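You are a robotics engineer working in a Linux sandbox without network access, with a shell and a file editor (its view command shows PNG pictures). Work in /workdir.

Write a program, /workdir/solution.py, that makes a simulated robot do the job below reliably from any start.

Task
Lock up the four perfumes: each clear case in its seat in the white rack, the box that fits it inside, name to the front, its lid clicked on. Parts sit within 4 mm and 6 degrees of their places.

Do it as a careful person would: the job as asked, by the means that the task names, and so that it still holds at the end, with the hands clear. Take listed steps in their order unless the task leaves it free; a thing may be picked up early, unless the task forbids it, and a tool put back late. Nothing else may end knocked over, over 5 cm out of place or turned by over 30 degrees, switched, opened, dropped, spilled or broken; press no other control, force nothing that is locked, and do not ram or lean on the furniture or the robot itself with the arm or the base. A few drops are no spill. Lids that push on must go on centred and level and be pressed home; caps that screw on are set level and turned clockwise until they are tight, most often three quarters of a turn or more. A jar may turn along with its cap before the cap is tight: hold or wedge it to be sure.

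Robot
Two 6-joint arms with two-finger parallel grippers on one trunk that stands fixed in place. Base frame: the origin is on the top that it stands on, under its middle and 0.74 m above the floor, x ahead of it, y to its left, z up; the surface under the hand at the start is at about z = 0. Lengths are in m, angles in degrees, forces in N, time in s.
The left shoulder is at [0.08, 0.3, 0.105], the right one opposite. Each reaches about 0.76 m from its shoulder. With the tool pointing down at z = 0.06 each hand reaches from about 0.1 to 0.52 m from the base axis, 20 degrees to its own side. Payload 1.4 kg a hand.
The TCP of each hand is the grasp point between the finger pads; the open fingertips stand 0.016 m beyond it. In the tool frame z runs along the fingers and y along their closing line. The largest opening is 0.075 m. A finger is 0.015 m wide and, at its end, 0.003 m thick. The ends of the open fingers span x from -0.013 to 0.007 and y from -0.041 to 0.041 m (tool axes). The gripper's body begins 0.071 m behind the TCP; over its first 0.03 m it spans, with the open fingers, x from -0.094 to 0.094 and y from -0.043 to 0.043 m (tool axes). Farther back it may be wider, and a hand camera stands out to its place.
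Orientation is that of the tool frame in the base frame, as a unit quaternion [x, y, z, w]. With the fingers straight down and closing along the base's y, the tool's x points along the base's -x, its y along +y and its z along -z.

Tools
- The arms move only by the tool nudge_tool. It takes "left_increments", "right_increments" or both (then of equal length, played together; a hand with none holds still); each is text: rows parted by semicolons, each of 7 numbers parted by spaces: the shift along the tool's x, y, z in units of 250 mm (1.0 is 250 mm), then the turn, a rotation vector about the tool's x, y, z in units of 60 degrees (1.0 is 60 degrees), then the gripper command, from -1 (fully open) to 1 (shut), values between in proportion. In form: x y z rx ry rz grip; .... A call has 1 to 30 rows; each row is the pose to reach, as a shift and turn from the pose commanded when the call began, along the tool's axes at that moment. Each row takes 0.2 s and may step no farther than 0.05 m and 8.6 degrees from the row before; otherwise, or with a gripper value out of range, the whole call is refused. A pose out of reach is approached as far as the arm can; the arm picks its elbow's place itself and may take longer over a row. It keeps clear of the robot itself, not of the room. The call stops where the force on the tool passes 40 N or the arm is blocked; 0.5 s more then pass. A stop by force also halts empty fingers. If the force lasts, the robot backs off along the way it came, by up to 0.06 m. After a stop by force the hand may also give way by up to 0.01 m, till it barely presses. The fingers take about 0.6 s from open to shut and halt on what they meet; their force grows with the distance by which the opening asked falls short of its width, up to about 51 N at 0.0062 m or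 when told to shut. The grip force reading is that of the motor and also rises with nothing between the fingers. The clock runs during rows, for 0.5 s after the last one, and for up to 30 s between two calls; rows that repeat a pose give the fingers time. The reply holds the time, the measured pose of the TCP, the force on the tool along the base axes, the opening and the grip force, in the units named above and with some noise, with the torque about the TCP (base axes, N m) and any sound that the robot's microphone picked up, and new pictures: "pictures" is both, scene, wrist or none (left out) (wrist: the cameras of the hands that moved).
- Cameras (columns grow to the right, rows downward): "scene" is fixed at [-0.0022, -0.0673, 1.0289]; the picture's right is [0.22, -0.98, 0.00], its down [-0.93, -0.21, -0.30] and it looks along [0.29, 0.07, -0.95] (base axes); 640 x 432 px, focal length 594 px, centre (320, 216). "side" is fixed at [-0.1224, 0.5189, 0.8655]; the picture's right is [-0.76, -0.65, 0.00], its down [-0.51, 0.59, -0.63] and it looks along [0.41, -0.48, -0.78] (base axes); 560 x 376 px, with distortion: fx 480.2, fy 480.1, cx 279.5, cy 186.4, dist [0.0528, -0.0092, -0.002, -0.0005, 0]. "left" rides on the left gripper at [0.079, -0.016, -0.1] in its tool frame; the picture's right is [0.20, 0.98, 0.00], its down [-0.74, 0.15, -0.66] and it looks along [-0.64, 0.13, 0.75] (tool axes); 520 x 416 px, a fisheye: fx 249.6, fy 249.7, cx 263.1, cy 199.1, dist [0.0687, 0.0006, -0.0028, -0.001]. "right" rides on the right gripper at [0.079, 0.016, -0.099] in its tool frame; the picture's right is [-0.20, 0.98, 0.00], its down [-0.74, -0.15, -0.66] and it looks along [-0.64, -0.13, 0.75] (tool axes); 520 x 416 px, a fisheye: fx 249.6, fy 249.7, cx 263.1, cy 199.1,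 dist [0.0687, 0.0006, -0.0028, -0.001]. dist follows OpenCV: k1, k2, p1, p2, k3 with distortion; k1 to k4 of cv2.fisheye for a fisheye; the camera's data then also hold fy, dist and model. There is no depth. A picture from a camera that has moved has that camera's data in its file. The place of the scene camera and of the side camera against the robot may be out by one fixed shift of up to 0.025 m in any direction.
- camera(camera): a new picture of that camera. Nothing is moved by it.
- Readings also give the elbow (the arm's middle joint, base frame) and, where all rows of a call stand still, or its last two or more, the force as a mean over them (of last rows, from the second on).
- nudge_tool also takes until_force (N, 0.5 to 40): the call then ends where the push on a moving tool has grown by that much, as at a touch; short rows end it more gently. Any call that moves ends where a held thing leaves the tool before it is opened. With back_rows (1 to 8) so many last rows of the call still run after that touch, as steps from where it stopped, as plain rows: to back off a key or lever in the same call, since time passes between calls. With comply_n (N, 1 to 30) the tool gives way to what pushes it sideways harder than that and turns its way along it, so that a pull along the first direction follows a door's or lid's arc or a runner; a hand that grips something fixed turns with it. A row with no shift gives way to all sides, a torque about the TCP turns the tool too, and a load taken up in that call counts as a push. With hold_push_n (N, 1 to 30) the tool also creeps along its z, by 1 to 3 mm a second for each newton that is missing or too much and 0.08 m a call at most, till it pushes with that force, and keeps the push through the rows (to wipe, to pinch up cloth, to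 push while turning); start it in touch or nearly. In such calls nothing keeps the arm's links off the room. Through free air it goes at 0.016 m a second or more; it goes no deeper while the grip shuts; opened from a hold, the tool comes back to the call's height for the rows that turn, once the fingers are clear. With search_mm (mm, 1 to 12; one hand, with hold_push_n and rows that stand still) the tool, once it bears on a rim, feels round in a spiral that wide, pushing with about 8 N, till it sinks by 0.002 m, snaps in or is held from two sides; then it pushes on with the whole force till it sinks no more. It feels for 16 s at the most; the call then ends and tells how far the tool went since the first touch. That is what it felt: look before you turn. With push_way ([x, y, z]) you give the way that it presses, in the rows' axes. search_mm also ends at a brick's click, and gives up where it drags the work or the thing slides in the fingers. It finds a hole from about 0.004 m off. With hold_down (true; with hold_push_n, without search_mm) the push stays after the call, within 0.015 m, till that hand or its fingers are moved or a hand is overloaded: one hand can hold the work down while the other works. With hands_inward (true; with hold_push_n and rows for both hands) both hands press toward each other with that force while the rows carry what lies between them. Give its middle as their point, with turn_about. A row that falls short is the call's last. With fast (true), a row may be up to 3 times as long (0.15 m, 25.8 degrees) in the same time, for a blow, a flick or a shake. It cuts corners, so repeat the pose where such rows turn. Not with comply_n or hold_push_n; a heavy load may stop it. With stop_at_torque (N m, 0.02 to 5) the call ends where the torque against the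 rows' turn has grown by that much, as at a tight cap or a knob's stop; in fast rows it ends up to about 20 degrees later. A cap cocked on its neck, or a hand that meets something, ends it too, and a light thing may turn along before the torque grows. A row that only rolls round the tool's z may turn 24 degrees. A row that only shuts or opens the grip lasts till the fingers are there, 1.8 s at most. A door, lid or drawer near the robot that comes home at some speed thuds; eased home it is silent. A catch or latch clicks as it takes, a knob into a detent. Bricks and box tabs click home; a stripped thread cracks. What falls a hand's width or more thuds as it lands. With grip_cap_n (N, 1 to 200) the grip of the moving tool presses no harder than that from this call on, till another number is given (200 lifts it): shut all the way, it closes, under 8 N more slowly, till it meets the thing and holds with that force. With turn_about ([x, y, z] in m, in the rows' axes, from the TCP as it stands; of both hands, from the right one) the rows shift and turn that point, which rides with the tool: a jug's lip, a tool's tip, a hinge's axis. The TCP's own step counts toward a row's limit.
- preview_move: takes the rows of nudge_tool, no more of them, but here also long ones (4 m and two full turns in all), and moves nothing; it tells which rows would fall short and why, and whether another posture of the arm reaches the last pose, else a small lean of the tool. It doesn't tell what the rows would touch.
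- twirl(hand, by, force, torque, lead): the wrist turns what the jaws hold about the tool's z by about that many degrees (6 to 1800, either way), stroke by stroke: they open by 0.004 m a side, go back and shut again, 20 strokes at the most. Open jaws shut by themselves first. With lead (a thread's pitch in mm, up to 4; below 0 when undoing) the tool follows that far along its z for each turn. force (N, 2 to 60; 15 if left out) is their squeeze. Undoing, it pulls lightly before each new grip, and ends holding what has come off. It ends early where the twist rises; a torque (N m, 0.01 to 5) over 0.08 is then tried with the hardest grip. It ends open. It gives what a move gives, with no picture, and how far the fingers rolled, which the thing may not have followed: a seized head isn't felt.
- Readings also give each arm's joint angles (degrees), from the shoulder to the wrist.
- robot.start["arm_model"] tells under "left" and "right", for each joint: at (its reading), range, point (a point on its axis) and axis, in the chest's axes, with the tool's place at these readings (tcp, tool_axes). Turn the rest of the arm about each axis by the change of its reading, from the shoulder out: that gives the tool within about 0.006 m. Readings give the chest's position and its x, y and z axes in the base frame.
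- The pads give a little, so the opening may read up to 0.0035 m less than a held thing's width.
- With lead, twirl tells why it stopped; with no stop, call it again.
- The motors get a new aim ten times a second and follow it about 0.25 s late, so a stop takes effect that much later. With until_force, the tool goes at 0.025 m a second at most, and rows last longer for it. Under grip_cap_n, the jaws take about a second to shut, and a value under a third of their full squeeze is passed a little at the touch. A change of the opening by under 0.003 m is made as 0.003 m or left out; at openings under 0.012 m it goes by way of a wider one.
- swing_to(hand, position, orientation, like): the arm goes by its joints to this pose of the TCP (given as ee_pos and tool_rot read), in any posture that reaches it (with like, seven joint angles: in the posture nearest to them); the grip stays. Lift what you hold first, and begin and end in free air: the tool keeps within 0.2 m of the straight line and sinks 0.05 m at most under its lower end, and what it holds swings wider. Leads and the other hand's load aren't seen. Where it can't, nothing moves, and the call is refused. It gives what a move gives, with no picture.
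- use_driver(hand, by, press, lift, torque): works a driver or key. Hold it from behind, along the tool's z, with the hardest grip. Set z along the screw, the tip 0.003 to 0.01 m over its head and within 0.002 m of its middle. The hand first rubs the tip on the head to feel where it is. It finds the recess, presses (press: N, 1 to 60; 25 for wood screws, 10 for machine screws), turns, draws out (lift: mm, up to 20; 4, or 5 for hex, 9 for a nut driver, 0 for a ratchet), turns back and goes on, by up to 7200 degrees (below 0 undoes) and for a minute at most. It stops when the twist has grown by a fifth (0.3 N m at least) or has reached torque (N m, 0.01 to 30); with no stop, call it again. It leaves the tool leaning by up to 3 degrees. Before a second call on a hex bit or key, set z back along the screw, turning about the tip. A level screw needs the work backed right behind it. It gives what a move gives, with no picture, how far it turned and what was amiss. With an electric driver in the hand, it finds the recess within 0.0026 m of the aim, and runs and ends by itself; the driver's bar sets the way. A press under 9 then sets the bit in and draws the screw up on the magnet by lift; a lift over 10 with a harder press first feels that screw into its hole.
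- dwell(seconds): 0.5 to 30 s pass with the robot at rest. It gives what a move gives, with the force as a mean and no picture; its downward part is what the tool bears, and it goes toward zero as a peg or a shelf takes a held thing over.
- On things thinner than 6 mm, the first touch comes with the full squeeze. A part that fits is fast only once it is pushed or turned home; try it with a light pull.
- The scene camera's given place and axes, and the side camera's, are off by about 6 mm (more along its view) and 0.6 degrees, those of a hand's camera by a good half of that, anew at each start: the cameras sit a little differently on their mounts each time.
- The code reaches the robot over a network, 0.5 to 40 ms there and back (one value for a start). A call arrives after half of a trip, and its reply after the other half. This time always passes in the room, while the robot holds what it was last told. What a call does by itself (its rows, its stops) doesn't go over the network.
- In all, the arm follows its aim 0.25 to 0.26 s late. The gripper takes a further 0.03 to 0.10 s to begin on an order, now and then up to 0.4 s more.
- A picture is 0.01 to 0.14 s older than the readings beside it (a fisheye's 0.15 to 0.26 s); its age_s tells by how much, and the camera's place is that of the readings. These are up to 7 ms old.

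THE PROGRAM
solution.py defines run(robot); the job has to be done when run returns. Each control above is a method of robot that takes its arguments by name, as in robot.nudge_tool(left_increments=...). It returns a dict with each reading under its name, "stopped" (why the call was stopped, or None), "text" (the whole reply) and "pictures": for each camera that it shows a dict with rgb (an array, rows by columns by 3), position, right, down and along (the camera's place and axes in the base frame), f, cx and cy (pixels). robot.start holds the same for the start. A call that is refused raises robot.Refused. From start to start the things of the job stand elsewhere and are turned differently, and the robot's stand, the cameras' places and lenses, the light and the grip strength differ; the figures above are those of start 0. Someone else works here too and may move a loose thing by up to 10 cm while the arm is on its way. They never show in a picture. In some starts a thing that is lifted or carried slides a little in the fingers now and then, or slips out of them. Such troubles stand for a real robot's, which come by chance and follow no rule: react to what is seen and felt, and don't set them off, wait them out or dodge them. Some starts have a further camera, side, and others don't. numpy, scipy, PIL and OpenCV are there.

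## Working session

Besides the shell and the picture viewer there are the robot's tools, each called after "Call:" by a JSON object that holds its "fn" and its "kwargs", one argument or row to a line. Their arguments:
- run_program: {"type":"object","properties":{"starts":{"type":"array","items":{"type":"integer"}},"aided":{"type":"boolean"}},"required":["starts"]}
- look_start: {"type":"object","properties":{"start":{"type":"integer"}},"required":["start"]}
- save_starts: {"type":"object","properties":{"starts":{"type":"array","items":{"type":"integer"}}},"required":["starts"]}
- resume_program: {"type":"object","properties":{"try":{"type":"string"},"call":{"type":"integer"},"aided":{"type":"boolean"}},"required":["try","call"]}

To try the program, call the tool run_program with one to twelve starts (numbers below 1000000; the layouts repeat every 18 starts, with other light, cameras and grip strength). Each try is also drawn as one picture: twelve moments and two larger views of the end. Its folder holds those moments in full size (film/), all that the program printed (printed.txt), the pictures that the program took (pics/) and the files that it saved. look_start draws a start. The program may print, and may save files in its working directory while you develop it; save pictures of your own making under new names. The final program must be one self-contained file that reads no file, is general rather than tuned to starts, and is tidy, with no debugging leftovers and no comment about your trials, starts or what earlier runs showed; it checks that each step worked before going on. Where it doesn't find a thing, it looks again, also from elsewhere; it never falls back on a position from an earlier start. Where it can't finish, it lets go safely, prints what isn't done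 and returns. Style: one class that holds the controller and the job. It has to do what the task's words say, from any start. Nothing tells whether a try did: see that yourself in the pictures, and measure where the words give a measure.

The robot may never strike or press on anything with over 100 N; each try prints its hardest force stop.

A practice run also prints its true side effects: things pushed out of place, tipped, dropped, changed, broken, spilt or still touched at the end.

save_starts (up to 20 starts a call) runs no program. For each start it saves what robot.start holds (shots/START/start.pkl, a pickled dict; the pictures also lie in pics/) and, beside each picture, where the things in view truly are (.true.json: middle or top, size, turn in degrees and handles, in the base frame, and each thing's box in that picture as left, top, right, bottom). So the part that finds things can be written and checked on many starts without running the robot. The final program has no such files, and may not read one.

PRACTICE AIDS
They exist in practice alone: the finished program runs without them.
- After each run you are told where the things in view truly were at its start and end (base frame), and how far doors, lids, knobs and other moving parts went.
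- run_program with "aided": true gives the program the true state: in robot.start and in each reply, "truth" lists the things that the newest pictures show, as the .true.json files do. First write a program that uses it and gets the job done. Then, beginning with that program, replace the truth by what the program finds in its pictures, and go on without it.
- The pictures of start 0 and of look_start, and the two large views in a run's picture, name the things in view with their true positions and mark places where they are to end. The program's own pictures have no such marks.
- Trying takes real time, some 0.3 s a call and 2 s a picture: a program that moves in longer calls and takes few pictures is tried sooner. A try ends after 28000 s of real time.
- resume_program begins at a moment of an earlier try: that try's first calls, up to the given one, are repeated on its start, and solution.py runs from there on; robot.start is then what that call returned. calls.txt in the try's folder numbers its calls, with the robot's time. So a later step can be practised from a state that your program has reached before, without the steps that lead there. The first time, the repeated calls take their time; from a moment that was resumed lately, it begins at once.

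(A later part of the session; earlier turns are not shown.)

Call:
{"fn": "run_program", "kwargs": {
  "starts": [582,583,584,585,586,587,588,589,590,591,592,593],
  "aided": false
}}

```text
start 582: the program ran to its end; ended at 850 s after 365 calls; force stops 0; side effects: none; picture: runs/046_start582/film.png
truly, at the start (base frame, m): perfume rack middle [0.394, 0.021, 0.011], turned -89.0 degrees; tall security case middle [0.255, 0.348, 0.054], turned 57.0 degrees; perfume box middle [0.492, -0.213, 0.059], turned -32.0 degrees; slim security case middle [0.419, 0.252, 0.046], turned -92.0 degrees; perfume box middle [0.374, -0.333, 0.051], turned 15.0 degrees; broad security case middle [0.52, 0.377, 0.038], turned -117.0 degrees; perfume box middle [0.253, -0.26, 0.043], turned -52.0 degrees; squat security case middle [0.329, 0.261, 0.03], turned -156.0 degrees; perfume box middle [0.56, -0.341, 0.035], turned -73.0 degrees; tall case lid middle [0.256, -0.07, 0.015], turned -85.0 degrees; slim case lid middle [0.285, 0.02, 0.015], turned -121.0 degrees; broad case lid middle [0.269, -0.162, 0.015], turned 6.0 degrees; squat case lid middle [0.276, 0.152, 0.015], turned -135.0 degrees; buff tester bottle middle [0.43, 0.49, 0.037], turned -99.0 degrees; bottle pump middle [0.33, 0.503, 0.052], turned -90.0 degrees; pump holder middle [0.33, 0.535, 0.028], turned -90.0 degrees
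truly, at the end (base frame, m): perfume rack middle [0.394, 0.021, 0.011], turned -89.0 degrees; tall security case middle [0.39, 0.164, 0.062], turned 90.0 degrees; perfume box middle [0.389, 0.165, 0.071], turned -90.0 degrees; slim security case middle [0.392, 0.087, 0.054], turned -89.0 degrees; perfume box middle [0.391, 0.089, 0.063], turned -89.0 degrees; broad security case middle [0.393, -0.003, 0.046], turned 91.0 degrees; perfume box middle [0.395, -0.002, 0.055], turned -89.0 degrees; squat security case middle [0.396, -0.104, 0.038], turned 92.0 degrees; perfume box middle [0.395, -0.105, 0.047], turned -88.0 degrees; tall case lid middle [0.39, 0.164, 0.124], turned -90.0 degrees; slim case lid middle [0.392, 0.087, 0.108], turned -90.0 degrees; broad case lid middle [0.393, -0.003, 0.092], turned 91.0 degrees; squat case lid middle [0.396, -0.104, 0.076], turned -87.0 degrees; bottle pump middle [0.33, 0.503, 0.052], turned -90.0 degrees; bottle pump middle [0.33, 0.567, 0.052], turned -90.0 degrees; pump holder middle [0.33, 0.535, 0.028], turned -90.0 degrees

start 583: the program ran to its end; ended at 902 s after 395 calls; force stops 0; side effects: none; picture: runs/046_start583/film.png
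truly, at the start (base frame, m): perfume rack middle [0.406, -0.047, 0.011], turned -95.0 degrees; tall security case middle [0.293, 0.306, 0.054], turned 58.0 degrees; perfume box middle [0.451, -0.294, 0.059], turned -86.0 degrees; slim security case middle [0.44, 0.203, 0.046], turned -103.0 degrees; perfume box middle [0.381, -0.396, 0.051], turned -101.0 degrees; broad security case middle [0.382, 0.357, 0.038], turned -120.0 degrees; perfume box middle [0.345, -0.305, 0.043], turned -67.0 degrees; squat security case middle [0.363, 0.211, 0.03], turned -93.0 degrees; perfume box middle [0.543, -0.344, 0.035], turned -146.0 degrees; tall case lid middle [0.29, -0.144, 0.015], turned 152.0 degrees; slim case lid middle [0.297, -0.028, 0.015], turned -105.0 degrees; broad case lid middle [0.173, -0.104, 0.015], turned -101.0 degrees; squat case lid middle [0.27, 0.123, 0.015], turned -93.0 degrees; bottle pump middle [0.33, 0.453, 0.052], turned -90.0 degrees; buff tester bottle middle [0.43, 0.44, 0.037], turned -99.0 degrees; pump holder middle [0.33, 0.485, 0.028], turned -90.0 degrees
truly, at the end (base frame, m): perfume rack middle [0.406, -0.047, 0.011], turned -95.0 degrees; tall security case middle [0.419, 0.095, 0.062], turned 85.0 degrees; perfume box middle [0.418, 0.095, 0.071], turned -95.0 degrees; slim security case middle [0.412, 0.019, 0.054], turned -95.0 degrees; perfume box middle [0.411, 0.021, 0.063], turned -95.0 degrees; broad security case middle [0.404, -0.071, 0.046], turned 85.0 degrees; perfume box middle [0.402, -0.071, 0.055], turned -95.0 degrees; squat security case middle [0.394, -0.17, 0.038], turned 85.0 degrees; perfume box middle [0.394, -0.171, 0.047], turned -95.0 degrees; tall case lid middle [0.419, 0.095, 0.124], turned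 -95.0 degrees; slim case lid middle [0.412, 0.019, 0.108], turned -96.0 degrees; broad case lid middle [0.404, -0.071, 0.092], turned -94.0 degrees; squat case lid middle [0.394, -0.17, 0.076], turned -94.0 degrees; bottle pump middle [0.33, 0.453, 0.052], turned -90.0 degrees; bottle pump middle [0.33, 0.517, 0.052], turned -90.0 degrees; pump holder middle [0.33, 0.485, 0.028], turned -90.0 degrees
slim box: it has slid in the fingers
slim lid: it is not where it should be

start 584: the program ran to its end; ended at 962 s after 410 calls; force stops 0; side effects: none; picture: runs/046_start584/film.png
truly, at the start (base frame, m): perfume rack middle [0.423, -0.042, 0.011], turned -90.0 degrees; tall security case middle [0.287, 0.316, 0.054], turned -164.0 degrees; perfume box middle [0.421, -0.293, 0.059], turned 81.0 degrees; slim security case middle [0.516, 0.209, 0.046], turned -80.0 degrees; perfume box middle [0.263, -0.35, 0.051], turned -100.0 degrees; broad security case middle [0.366, 0.309, 0.038], turned -80.0 degrees; perfume box middle [0.324, -0.298, 0.043], turned 88.0 degrees; squat security case middle [0.341, 0.185, 0.03], turned -95.0 degrees; perfume box middle [0.559, -0.351, 0.035], turned -79.0 degrees; tall case lid middle [0.261, -0.097, 0.015], turned -61.0 degrees; slim case lid middle [0.329, 0.067, 0.015], turned -110.0 degrees; broad case lid middle [0.301, -0.191, 0.015], turned -54.0 degrees; squat case lid middle [0.157, 0.011, 0.015], turned -86.0 degrees; buff tester bottle middle [0.43, 0.44, 0.037], turned -99.0 degrees; bottle pump middle [0.33, 0.453, 0.052], turned -90.0 degrees; pump holder middle [0.33, 0.485, 0.028], turned -90.0 degrees
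truly, at the end (base frame, m): perfume rack middle [0.423, -0.042, 0.011], turned -90.0 degrees; tall security case middle [0.423, 0.102, 0.062], turned 90.0 degrees; perfume box middle [0.422, 0.103, 0.071], turned -90.0 degrees; slim security case middle [0.423, 0.025, 0.054], turned -90.0 degrees; perfume box middle [0.422, 0.025, 0.063], turned -90.0 degrees; broad security case middle [0.422, -0.065, 0.046], turned 90.0 degrees; perfume box middle [0.422, -0.065, 0.055], turned -91.0 degrees; squat security case middle [0.423, -0.166, 0.038], turned -90.0 degrees; perfume box middle [0.422, -0.166, 0.047], turned -90.0 degrees; tall case lid middle [0.423, 0.102, 0.124], turned -91.0 degrees; slim case lid middle [0.423, 0.025, 0.108], turned -91.0 degrees; broad case lid middle [0.422, -0.065, 0.092], turned 90.0 degrees; squat case lid middle [0.423, -0.166, 0.076], turned -89.0 degrees; bottle pump middle [0.33, 0.453, 0.052], turned -90.0 degrees; bottle pump middle [0.33, 0.517, 0.052], turned -90.0 degrees; pump holder middle [0.33, 0.485, 0.028], turned -90.0 degrees
slim case: it has slid in the fingers

start 585: the program ran to its end; ended at 843 s after 359 calls; force stops 0; side effects: none; picture: runs/046_start585/film.png
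truly, at the start (base frame, m): perfume rack middle [0.343, 0.094, 0.011], turned -90.0 degrees; tall security case middle [0.225, 0.465, 0.054], turned -81.0 degrees; perfume box middle [0.377, -0.131, 0.059], turned -148.0 degrees; slim security case middle [0.49, 0.366, 0.046], turned -78.0 degrees; perfume box middle [0.164, -0.191, 0.051], turned 137.0 degrees; broad security case middle [0.393, 0.417, 0.038], turned -74.0 degrees; perfume box middle [0.29, -0.181, 0.043], turned -104.0 degrees; squat security case middle [0.312, 0.349, 0.03], turned -95.0 degrees; perfume box middle [0.264, -0.27, 0.035], turned -148.0 degrees; tall case lid middle [0.234, 0.006, 0.015], turned 56.0 degrees; slim case lid middle [0.232, 0.171, 0.015], turned 128.0 degrees; broad case lid middle [0.101, 0.077, 0.015], turned -89.0 degrees; squat case lid middle [0.148, 0.189, 0.015], turned -94.0 degrees; perfume rack leaflet middle [0.538, 0.093, 0.133], turned -92.0 degrees; buff tester bottle middle [0.38, 0.59, 0.037], turned -99.0 degrees; bottle pump middle [0.28, 0.603, 0.052], turned -90.0 degrees
truly, at the end (base frame, m): perfume rack middle [0.343, 0.094, 0.011], turned -90.0 degrees; perfume box middle [0.341, 0.236, 0.071], turned -90.0 degrees; slim security case middle [0.343, 0.159, 0.054], turned -89.0 degrees; perfume box middle [0.344, 0.16, 0.063], turned -89.0 degrees; broad security case middle [0.342, 0.069, 0.046], turned 90.0 degrees; perfume box middle [0.343, 0.068, 0.055], turned -90.0 degrees; squat security case middle [0.341, -0.032, 0.038], turned 89.0 degrees; perfume box middle [0.342, -0.031, 0.047], turned -91.0 degrees; tall case lid middle [0.343, 0.237, 0.124], turned 89.0 degrees; slim case lid middle [0.343, 0.159, 0.108], turned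 90.0 degrees; broad case lid middle [0.342, 0.069, 0.092], turned -90.0 degrees; squat case lid middle [0.341, -0.032, 0.076], turned -91.0 degrees; bottle pump middle [0.28, 0.603, 0.052], turned -90.0 degrees; buff tester bottle middle [0.38, 0.59, 0.037], turned -99.0 degrees; pump holder middle [0.28, 0.635, 0.028], turned -90.0 degrees; perfume rack leaflet middle [0.538, 0.093, 0.133], turned -92.0 degrees
broad lid: it is not where it should be

start 586: the program ran to its end; ended at 809 s after 343 calls; force stops 0; side effects: none; picture: runs/046_start586/film.png
truly, at the start (base frame, m): perfume rack middle [0.371, 0.032, 0.011], turned -94.0 degrees; tall security case middle [0.161, 0.403, 0.054], turned -89.0 degrees; perfume box middle [0.4, -0.195, 0.059], turned -99.0 degrees; slim security case middle [0.384, 0.271, 0.046], turned -78.0 degrees; perfume box middle [0.189, -0.229, 0.051], turned -11.0 degrees; broad security case middle [0.301, 0.312, 0.038], turned -89.0 degrees; perfume box middle [0.315, -0.217, 0.043], turned -72.0 degrees; squat security case middle [0.2, 0.317, 0.03], turned -80.0 degrees; perfume box middle [0.491, -0.299, 0.035], turned 128.0 degrees; tall case lid middle [0.241, -0.071, 0.015], turned -74.0 degrees; slim case lid middle [0.229, 0.196, 0.015], turned -128.0 degrees; broad case lid middle [0.124, -0.048, 0.015], turned -73.0 degrees; squat case lid middle [0.123, 0.095, 0.015], turned 138.0 degrees; perfume rack leaflet middle [0.571, 0.12, 0.133], turned -87.0 degrees; buff tester bottle middle [0.38, 0.54, 0.037], turned -99.0 degrees; bottle pump middle [0.28, 0.553, 0.052], turned -90.0 degrees
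truly, at the end (base frame, m): perfume rack middle [0.371, 0.032, 0.011], turned -94.0 degrees; tall security case middle [0.379, 0.175, 0.062], turned -94.0 degrees; perfume box middle [0.378, 0.174, 0.071], turned -94.0 degrees; slim security case middle [0.375, 0.098, 0.054], turned -93.0 degrees; perfume box middle [0.374, 0.099, 0.063], turned -93.0 degrees; broad security case middle [0.369, 0.009, 0.046], turned 87.0 degrees; perfume box middle [0.368, 0.01, 0.055], turned -93.0 degrees; squat security case middle [0.363, -0.092, 0.038], turned 86.0 degrees; perfume box middle [0.361, -0.091, 0.047], turned -94.0 degrees; tall case lid middle [0.379, 0.175, 0.124], turned -93.0 degrees; slim case lid middle [0.375, 0.098, 0.108], turned 86.0 degrees; broad case lid middle [0.369, 0.009, 0.092], turned -93.0 degrees; squat case lid middle [0.363, -0.092, 0.076], turned 86.0 degrees; bottle pump middle [0.28, 0.553, 0.052], turned -90.0 degrees; buff tester bottle middle [0.38, 0.54, 0.037], turned -99.0 degrees; pump holder middle [0.28, 0.585, 0.028], turned -90.0 degrees

start 587: the program ran to its end; ended at 885 s after 379 calls; force stops 0; side effects: none; picture: runs/046_start587/film.png
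truly, at the start (base frame, m): perfume rack middle [0.372, 0.007, 0.011], turned -90.0 degrees; tall security case middle [0.293, 0.35, 0.054], turned -72.0 degrees; perfume box middle [0.421, -0.219, 0.059], turned -14.0 degrees; slim security case middle [0.442, 0.242, 0.046], turned -76.0 degrees; perfume box middle [0.34, -0.373, 0.051], turned -56.0 degrees; broad security case middle [0.473, 0.345, 0.038], turned -148.0 degrees; perfume box middle [0.319, -0.227, 0.043], turned -82.0 degrees; squat security case middle [0.344, 0.253, 0.03], turned -94.0 degrees; perfume box middle [0.473, -0.379, 0.035], turned -91.0 degrees; tall case lid middle [0.222, -0.039, 0.015], turned -102.0 degrees; slim case lid middle [0.266, 0.064, 0.015], turned -114.0 degrees; broad case lid middle [0.216, -0.147, 0.015], turned -71.0 degrees; squat case lid middle [0.255, 0.173, 0.015], turned 107.0 degrees; buff tester bottle middle [0.43, 0.49, 0.037], turned -99.0 degrees; bottle pump middle [0.33, 0.503, 0.052], turned -90.0 degrees; pump holder middle [0.33, 0.535, 0.028], turned -90.0 degrees
truly, at the end (base frame, m): perfume rack middle [0.372, 0.007, 0.011], turned -90.0 degrees; tall security case middle [0.373, 0.15, 0.062], turned -91.0 degrees; perfume box middle [0.371, 0.151, 0.071], turned -91.0 degrees; slim security case middle [0.372, 0.073, 0.054], turned -90.0 degrees; perfume box middle [0.37, 0.074, 0.063], turned -90.0 degrees; broad security case middle [0.372, -0.017, 0.046], turned 89.0 degrees; perfume box middle [0.373, -0.018, 0.055], turned -91.0 degrees; squat security case middle [0.371, -0.118, 0.038], turned -90.0 degrees; perfume box middle [0.37, -0.118, 0.047], turned -91.0 degrees; tall case lid middle [0.373, 0.15, 0.124], turned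 -91.0 degrees; slim case lid middle [0.372, 0.073, 0.108], turned -90.0 degrees; broad case lid middle [0.372, -0.017, 0.092], turned -91.0 degrees; squat case lid middle [0.371, -0.118, 0.076], turned 90.0 degrees; bottle pump middle [0.33, 0.503, 0.052], turned -90.0 degrees; bottle pump middle [0.33, 0.567, 0.052], turned -90.0 degrees; pump holder middle [0.33, 0.535, 0.028], turned -90.0 degrees

start 588: the program ran to its end; ended at 950 s after 417 calls; force stops 0; side effects: none; picture: runs/046_start588/film.png
truly, at the start (base frame, m): perfume rack middle [0.326, -0.051, 0.011], turned -84.0 degrees; tall security case middle [0.246, 0.331, 0.054], turned -110.0 degrees; perfume box middle [0.388, -0.27, 0.059], turned -101.0 degrees; slim security case middle [0.383, 0.195, 0.046], turned 150.0 degrees; perfume box middle [0.162, -0.39, 0.051], turned -76.0 degrees; broad security case middle [0.425, 0.344, 0.038], turned -106.0 degrees; perfume box middle [0.312, -0.316, 0.043], turned -84.0 degrees; squat security case middle [0.197, 0.217, 0.03], turned -76.0 degrees; perfume box middle [0.381, -0.383, 0.035], turned 109.0 degrees; tall case lid middle [0.19, -0.107, 0.015], turned -59.0 degrees; slim case lid middle [0.206, -0.012, 0.015], turned -103.0 degrees; broad case lid middle [0.193, -0.266, 0.015], turned -166.0 degrees; squat case lid middle [0.193, 0.105, 0.015], turned -85.0 degrees; buff tester bottle middle [0.38, 0.44, 0.037], turned -99.0 degrees; bottle pump middle [0.28, 0.453, 0.052], turned -90.0 degrees; swab pot middle [0.445, 0.48, 0.039], turned 90.0 degrees
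truly, at the end (base frame, m): perfume rack middle [0.326, -0.051, 0.011], turned -84.0 degrees; tall security case middle [0.312, 0.091, 0.062], turned 94.0 degrees; perfume box middle [0.311, 0.091, 0.071], turned -86.0 degrees; slim security case middle [0.319, 0.014, 0.054], turned 96.0 degrees; perfume box middle [0.318, 0.013, 0.063], turned -84.0 degrees; broad security case middle [0.328, -0.074, 0.046], turned 96.0 degrees; perfume box middle [0.328, -0.074, 0.055], turned -85.0 degrees; squat security case middle [0.337, -0.176, 0.038], turned -84.0 degrees; perfume box middle [0.336, -0.175, 0.047], turned -84.0 degrees; tall case lid middle [0.312, 0.091, 0.124], turned -88.0 degrees; slim case lid middle [0.319, 0.014, 0.108], turned -84.0 degrees; broad case lid middle [0.328, -0.074, 0.092], turned 95.0 degrees; squat case lid middle [0.337, -0.176, 0.076], turned -84.0 degrees; bottle pump middle [0.28, 0.453, 0.052], turned -90.0 degrees; bottle pump middle [0.28, 0.517, 0.052], turned -90.0 degrees; pump holder middle [0.28, 0.485, 0.028], turned -90.0 degrees
squat case: it is not where it should be
slim box: it slipped out of the fingers
broad box: it has slid in the fingers
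tall lid: it has slid in the fingers
squat lid: it has slid in the fingers

start 589: the program ran to its end; ended at 905 s after 387 calls; force stops 0; side effects: none; picture: runs/046_start589/film.png
truly, at the start (base frame, m): perfume rack middle [0.378, -0.048, 0.011], turned -92.0 degrees; tall security case middle [0.346, 0.288, 0.054], turned -102.0 degrees; perfume box middle [0.44, -0.286, 0.059], turned -121.0 degrees; slim security case middle [0.478, 0.215, 0.046], turned -129.0 degrees; perfume box middle [0.228, -0.359, 0.051], turned -107.0 degrees; broad security case middle [0.458, 0.333, 0.038], turned -73.0 degrees; perfume box middle [0.366, -0.319, 0.043], turned -80.0 degrees; squat security case middle [0.359, 0.191, 0.03], turned -95.0 degrees; perfume box middle [0.536, -0.34, 0.035], turned -97.0 degrees; tall case lid middle [0.285, -0.075, 0.015], turned -84.0 degrees; slim case lid middle [0.274, 0.058, 0.015], turned -95.0 degrees; broad case lid middle [0.265, -0.209, 0.015], turned -98.0 degrees; squat case lid middle [0.194, 0.066, 0.015], turned 90.0 degrees; buff tester bottle middle [0.43, 0.44, 0.037], turned -99.0 degrees; bottle pump middle [0.33, 0.453, 0.052], turned -90.0 degrees; pump holder middle [0.33, 0.485, 0.028], turned -90.0 degrees
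truly, at the end (base frame, m): perfume rack middle [0.378, -0.048, 0.011], turned -92.0 degrees; tall security case middle [0.384, 0.095, 0.062], turned -93.0 degrees; perfume box middle [0.382, 0.094, 0.071], turned -93.0 degrees; slim security case middle [0.381, 0.018, 0.054], turned 87.0 degrees; perfume box middle [0.379, 0.019, 0.063], turned -93.0 degrees; broad security case middle [0.377, -0.072, 0.046], turned 87.0 degrees; perfume box middle [0.376, -0.073, 0.055], turned -93.0 degrees; squat security case middle [0.372, -0.171, 0.038], turned 88.0 degrees; perfume box middle [0.371, -0.17, 0.047], turned -93.0 degrees; tall case lid middle [0.384, 0.095, 0.124], turned -94.0 degrees; slim case lid middle [0.381, 0.018, 0.108], turned -93.0 degrees; broad case lid middle [0.377, -0.072, 0.092], turned -92.0 degrees; squat case lid middle [0.372, -0.171, 0.076], turned 88.0 degrees; bottle pump middle [0.33, 0.453, 0.052], turned -90.0 degrees; bottle pump middle [0.33, 0.517, 0.052], turned -90.0 degrees; pump holder middle [0.33, 0.485, 0.028], turned -90.0 degrees

start 590: the program ran to its end; ended at 842 s after 361 calls; force stops 0; side effects: none; picture: runs/046_start590/film.png
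truly, at the start (base frame, m): perfume rack middle [0.379, -0.002, 0.011], turned -81.0 degrees; tall security case middle [0.212, 0.29, 0.054], turned -49.0 degrees; perfume box middle [0.379, -0.243, 0.059], turned -100.0 degrees; slim security case middle [0.387, 0.253, 0.046], turned -117.0 degrees; perfume box middle [0.255, -0.328, 0.051], turned 131.0 degrees; broad security case middle [0.358, 0.354, 0.038], turned -30.0 degrees; perfume box middle [0.261, -0.239, 0.043], turned -88.0 degrees; squat security case middle [0.307, 0.247, 0.03], turned -102.0 degrees; perfume box middle [0.463, -0.307, 0.035], turned -126.0 degrees; tall case lid middle [0.213, -0.093, 0.015], turned -95.0 degrees; slim case lid middle [0.262, 0.026, 0.015], turned -71.0 degrees; broad case lid middle [0.127, -0.07, 0.015], turned -71.0 degrees; squat case lid middle [0.185, 0.179, 0.015], turned -65.0 degrees; buff tester bottle middle [0.38, 0.49, 0.037], turned -99.0 degrees; bottle pump middle [0.28, 0.503, 0.052], turned -90.0 degrees; swab pot middle [0.445, 0.53, 0.039], turned 90.0 degrees
truly, at the end (base frame, m): perfume rack middle [0.379, -0.002, 0.011], turned -81.0 degrees; tall security case middle [0.356, 0.139, 0.062], turned -81.0 degrees; perfume box middle [0.355, 0.14, 0.071], turned -81.0 degrees; slim security case middle [0.369, 0.062, 0.054], turned 99.0 degrees; perfume box middle [0.371, 0.061, 0.063], turned -82.0 degrees; broad security case middle [0.382, -0.026, 0.046], turned -80.0 degrees; perfume box middle [0.381, -0.025, 0.055], turned -81.0 degrees; squat security case middle [0.398, -0.126, 0.038], turned 99.0 degrees; perfume box middle [0.397, -0.126, 0.047], turned -81.0 degrees; tall case lid middle [0.356, 0.139, 0.124], turned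 -82.0 degrees; slim case lid middle [0.369, 0.062, 0.108], turned -81.0 degrees; broad case lid middle [0.382, -0.026, 0.092], turned -79.0 degrees; squat case lid middle [0.398, -0.126, 0.076], turned -80.0 degrees; bottle pump middle [0.28, 0.503, 0.052], turned -90.0 degrees; bottle pump middle [0.28, 0.567, 0.052], turned -90.0 degrees; pump holder middle [0.28, 0.535, 0.028], turned -90.0 degrees
broad lid: it slipped out of the fingers

start 591: the program ran to its end; ended at 892 s after 376 calls; force stops 0; side effects: none; picture: runs/046_start591/film.png
truly, at the start (base frame, m): perfume rack middle [0.401, 0.054, 0.011], turned -100.0 degrees; tall security case middle [0.348, 0.396, 0.054], turned -82.0 degrees; perfume box middle [0.435, -0.234, 0.059], turned -114.0 degrees; slim security case middle [0.436, 0.286, 0.046], turned -150.0 degrees; perfume box middle [0.259, -0.326, 0.051], turned 137.0 degrees; broad security case middle [0.449, 0.382, 0.038], turned 117.0 degrees; perfume box middle [0.3, -0.184, 0.043], turned -91.0 degrees; squat security case middle [0.335, 0.3, 0.03], turned -95.0 degrees; perfume box middle [0.556, -0.315, 0.035], turned 15.0 degrees; tall case lid middle [0.286, 0.013, 0.015], turned 178.0 degrees; slim case lid middle [0.273, 0.108, 0.015], turned -88.0 degrees; broad case lid middle [0.202, -0.054, 0.015], turned -71.0 degrees; squat case lid middle [0.216, 0.204, 0.015], turned -103.0 degrees; buff tester bottle middle [0.43, 0.54, 0.037], turned -99.0 degrees; bottle pump middle [0.33, 0.553, 0.052], turned -90.0 degrees; swab pot middle [0.495, 0.58, 0.039], turned 90.0 degrees
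truly, at the end (base frame, m): perfume rack middle [0.401, 0.054, 0.011], turned -100.0 degrees; tall security case middle [0.424, 0.194, 0.062], turned -100.0 degrees; perfume box middle [0.422, 0.193, 0.071], turned -100.0 degrees; slim security case middle [0.411, 0.119, 0.054], turned 81.0 degrees; perfume box middle [0.41, 0.12, 0.063], turned -99.0 degrees; broad security case middle [0.397, 0.031, 0.046], turned 80.0 degrees; perfume box middle [0.396, 0.031, 0.055], turned -100.0 degrees; squat security case middle [0.38, -0.069, 0.038], turned 80.0 degrees; perfume box middle [0.381, -0.07, 0.047], turned -100.0 degrees; tall case lid middle [0.424, 0.194, 0.124], turned -100.0 degrees; slim case lid middle [0.411, 0.119, 0.108], turned -99.0 degrees; broad case lid middle [0.397, 0.031, 0.092], turned -100.0 degrees; squat case lid middle [0.38, -0.069, 0.076], turned -100.0 degrees; bottle pump middle [0.33, 0.553, 0.052], turned -90.0 degrees; pump holder middle [0.33, 0.585, 0.028], turned -90.0 degrees; bottle pump middle [0.33, 0.617, 0.052], turned -90.0 degrees
squat lid: it is not where it should be

start 592: the program ran to its end; ended at 1089 s after 496 calls; force stops 0; side effects: none; picture: runs/046_start592/film.png
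truly, at the start (base frame, m): perfume rack middle [0.411, -0.091, 0.011], turned -90.0 degrees; tall security case middle [0.344, 0.251, 0.054], turned -115.0 degrees; perfume box middle [0.475, -0.335, 0.059], turned 83.0 degrees; slim security case middle [0.449, 0.15, 0.046], turned -110.0 degrees; perfume box middle [0.209, -0.421, 0.051], turned -114.0 degrees; broad security case middle [0.418, 0.262, 0.038], turned -94.0 degrees; perfume box middle [0.334, -0.329, 0.043], turned -67.0 degrees; squat security case middle [0.352, 0.149, 0.03], turned -92.0 degrees; perfume box middle [0.554, -0.357, 0.035], turned -114.0 degrees; tall case lid middle [0.256, -0.145, 0.015], turned -148.0 degrees; slim case lid middle [0.295, -0.038, 0.015], turned -90.0 degrees; broad case lid middle [0.264, -0.286, 0.015], turned -92.0 degrees; squat case lid middle [0.185, -0.042, 0.015], turned -78.0 degrees; buff tester bottle middle [0.43, 0.39, 0.037], turned -99.0 degrees; bottle pump middle [0.33, 0.403, 0.052], turned -90.0 degrees; pump holder middle [0.33, 0.435, 0.028], turned -90.0 degrees
truly, at the end (base frame, m): perfume rack middle [0.411, -0.091, 0.011], turned -90.0 degrees; tall security case middle [0.411, 0.051, 0.062], turned -90.0 degrees; perfume box middle [0.41, 0.052, 0.071], turned -90.0 degrees; slim security case middle [0.411, -0.025, 0.054], turned -91.0 degrees; perfume box middle [0.412, -0.025, 0.063], turned -91.0 degrees; broad security case middle [0.411, -0.115, 0.046], turned -90.0 degrees; perfume box middle [0.41, -0.116, 0.055], turned -90.0 degrees; squat security case middle [0.411, -0.215, 0.038], turned -90.0 degrees; perfume box middle [0.411, -0.214, 0.047], turned -91.0 degrees; tall case lid middle [0.411, 0.051, 0.124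], turned -90.0 degrees; slim case lid middle [0.411, -0.025, 0.108], turned -90.0 degrees; broad case lid middle [0.411, -0.115, 0.092], turned -90.0 degrees; squat case lid middle [0.411, -0.215, 0.076], turned -91.0 degrees; bottle pump middle [0.33, 0.403, 0.052], turned -90.0 degrees; bottle pump middle [0.33, 0.467, 0.052], turned -90.0 degrees; pump holder middle [0.33, 0.435, 0.028], turned -90.0 degrees
squat box: it has slid in the fingers

start 593: the program ran to its end; ended at 1016 s after 435 calls; force stops 0; side effects: none; picture: runs/046_start593/film.png
truly, at the start (base frame, m): perfume rack middle [0.419, -0.048, 0.011], turned -94.0 degrees; tall security case middle [0.262, 0.27, 0.054], turned -77.0 degrees; perfume box middle [0.415, -0.286, 0.059], turned 157.0 degrees; slim security case middle [0.454, 0.189, 0.046], turned 129.0 degrees; perfume box middle [0.252, -0.287, 0.051], turned 160.0 degrees; broad security case middle [0.573, 0.275, 0.038], turned -73.0 degrees; perfume box middle [0.322, -0.278, 0.043], turned -81.0 degrees; squat security case middle [0.333, 0.208, 0.03], turned -89.0 degrees; perfume box middle [0.443, -0.383, 0.035], turned -72.0 degrees; tall case lid middle [0.282, -0.15, 0.015], turned -166.0 degrees; slim case lid middle [0.263, -0.038, 0.015], turned -72.0 degrees; broad case lid middle [0.183, -0.16, 0.015], turned -94.0 degrees; squat case lid middle [0.211, 0.109, 0.015], turned -63.0 degrees; buff tester bottle middle [0.43, 0.44, 0.037], turned -99.0 degrees; bottle pump middle [0.33, 0.453, 0.052], turned -90.0 degrees; pump holder middle [0.33, 0.485, 0.028], turned -90.0 degrees
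truly, at the end (base frame, m): perfume rack middle [0.419, -0.048, 0.011], turned -94.0 degrees; tall security case middle [0.429, 0.095, 0.062], turned -94.0 degrees; perfume box middle [0.427, 0.097, 0.071], turned -94.0 degrees; slim security case middle [0.423, 0.018, 0.054], turned 86.0 degrees; perfume box middle [0.422, 0.019, 0.063], turned -94.0 degrees; broad security case middle [0.416, -0.072, 0.046], turned -94.0 degrees; perfume box middle [0.415, -0.073, 0.055], turned -94.0 degrees; squat security case middle [0.409, -0.173, 0.038], turned -94.0 degrees; perfume box middle [0.408, -0.173, 0.047], turned -93.0 degrees; tall case lid middle [0.429, 0.095, 0.124], turned -94.0 degrees; slim case lid middle [0.423, 0.018, 0.108], turned -94.0 degrees; broad case lid middle [0.416, -0.072, 0.092], turned -95.0 degrees; squat case lid middle [0.409, -0.173, 0.076], turned -93.0 degrees; bottle pump middle [0.33, 0.453, 0.052], turned -90.0 degrees; bottle pump middle [0.33, 0.517, 0.052], turned -90.0 degrees; pump holder middle [0.33, 0.485, 0.028], turned -90.0 degrees
broad case: it is not where it should be
slim case: it sticks
slim case: it has slid in the fingers
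```

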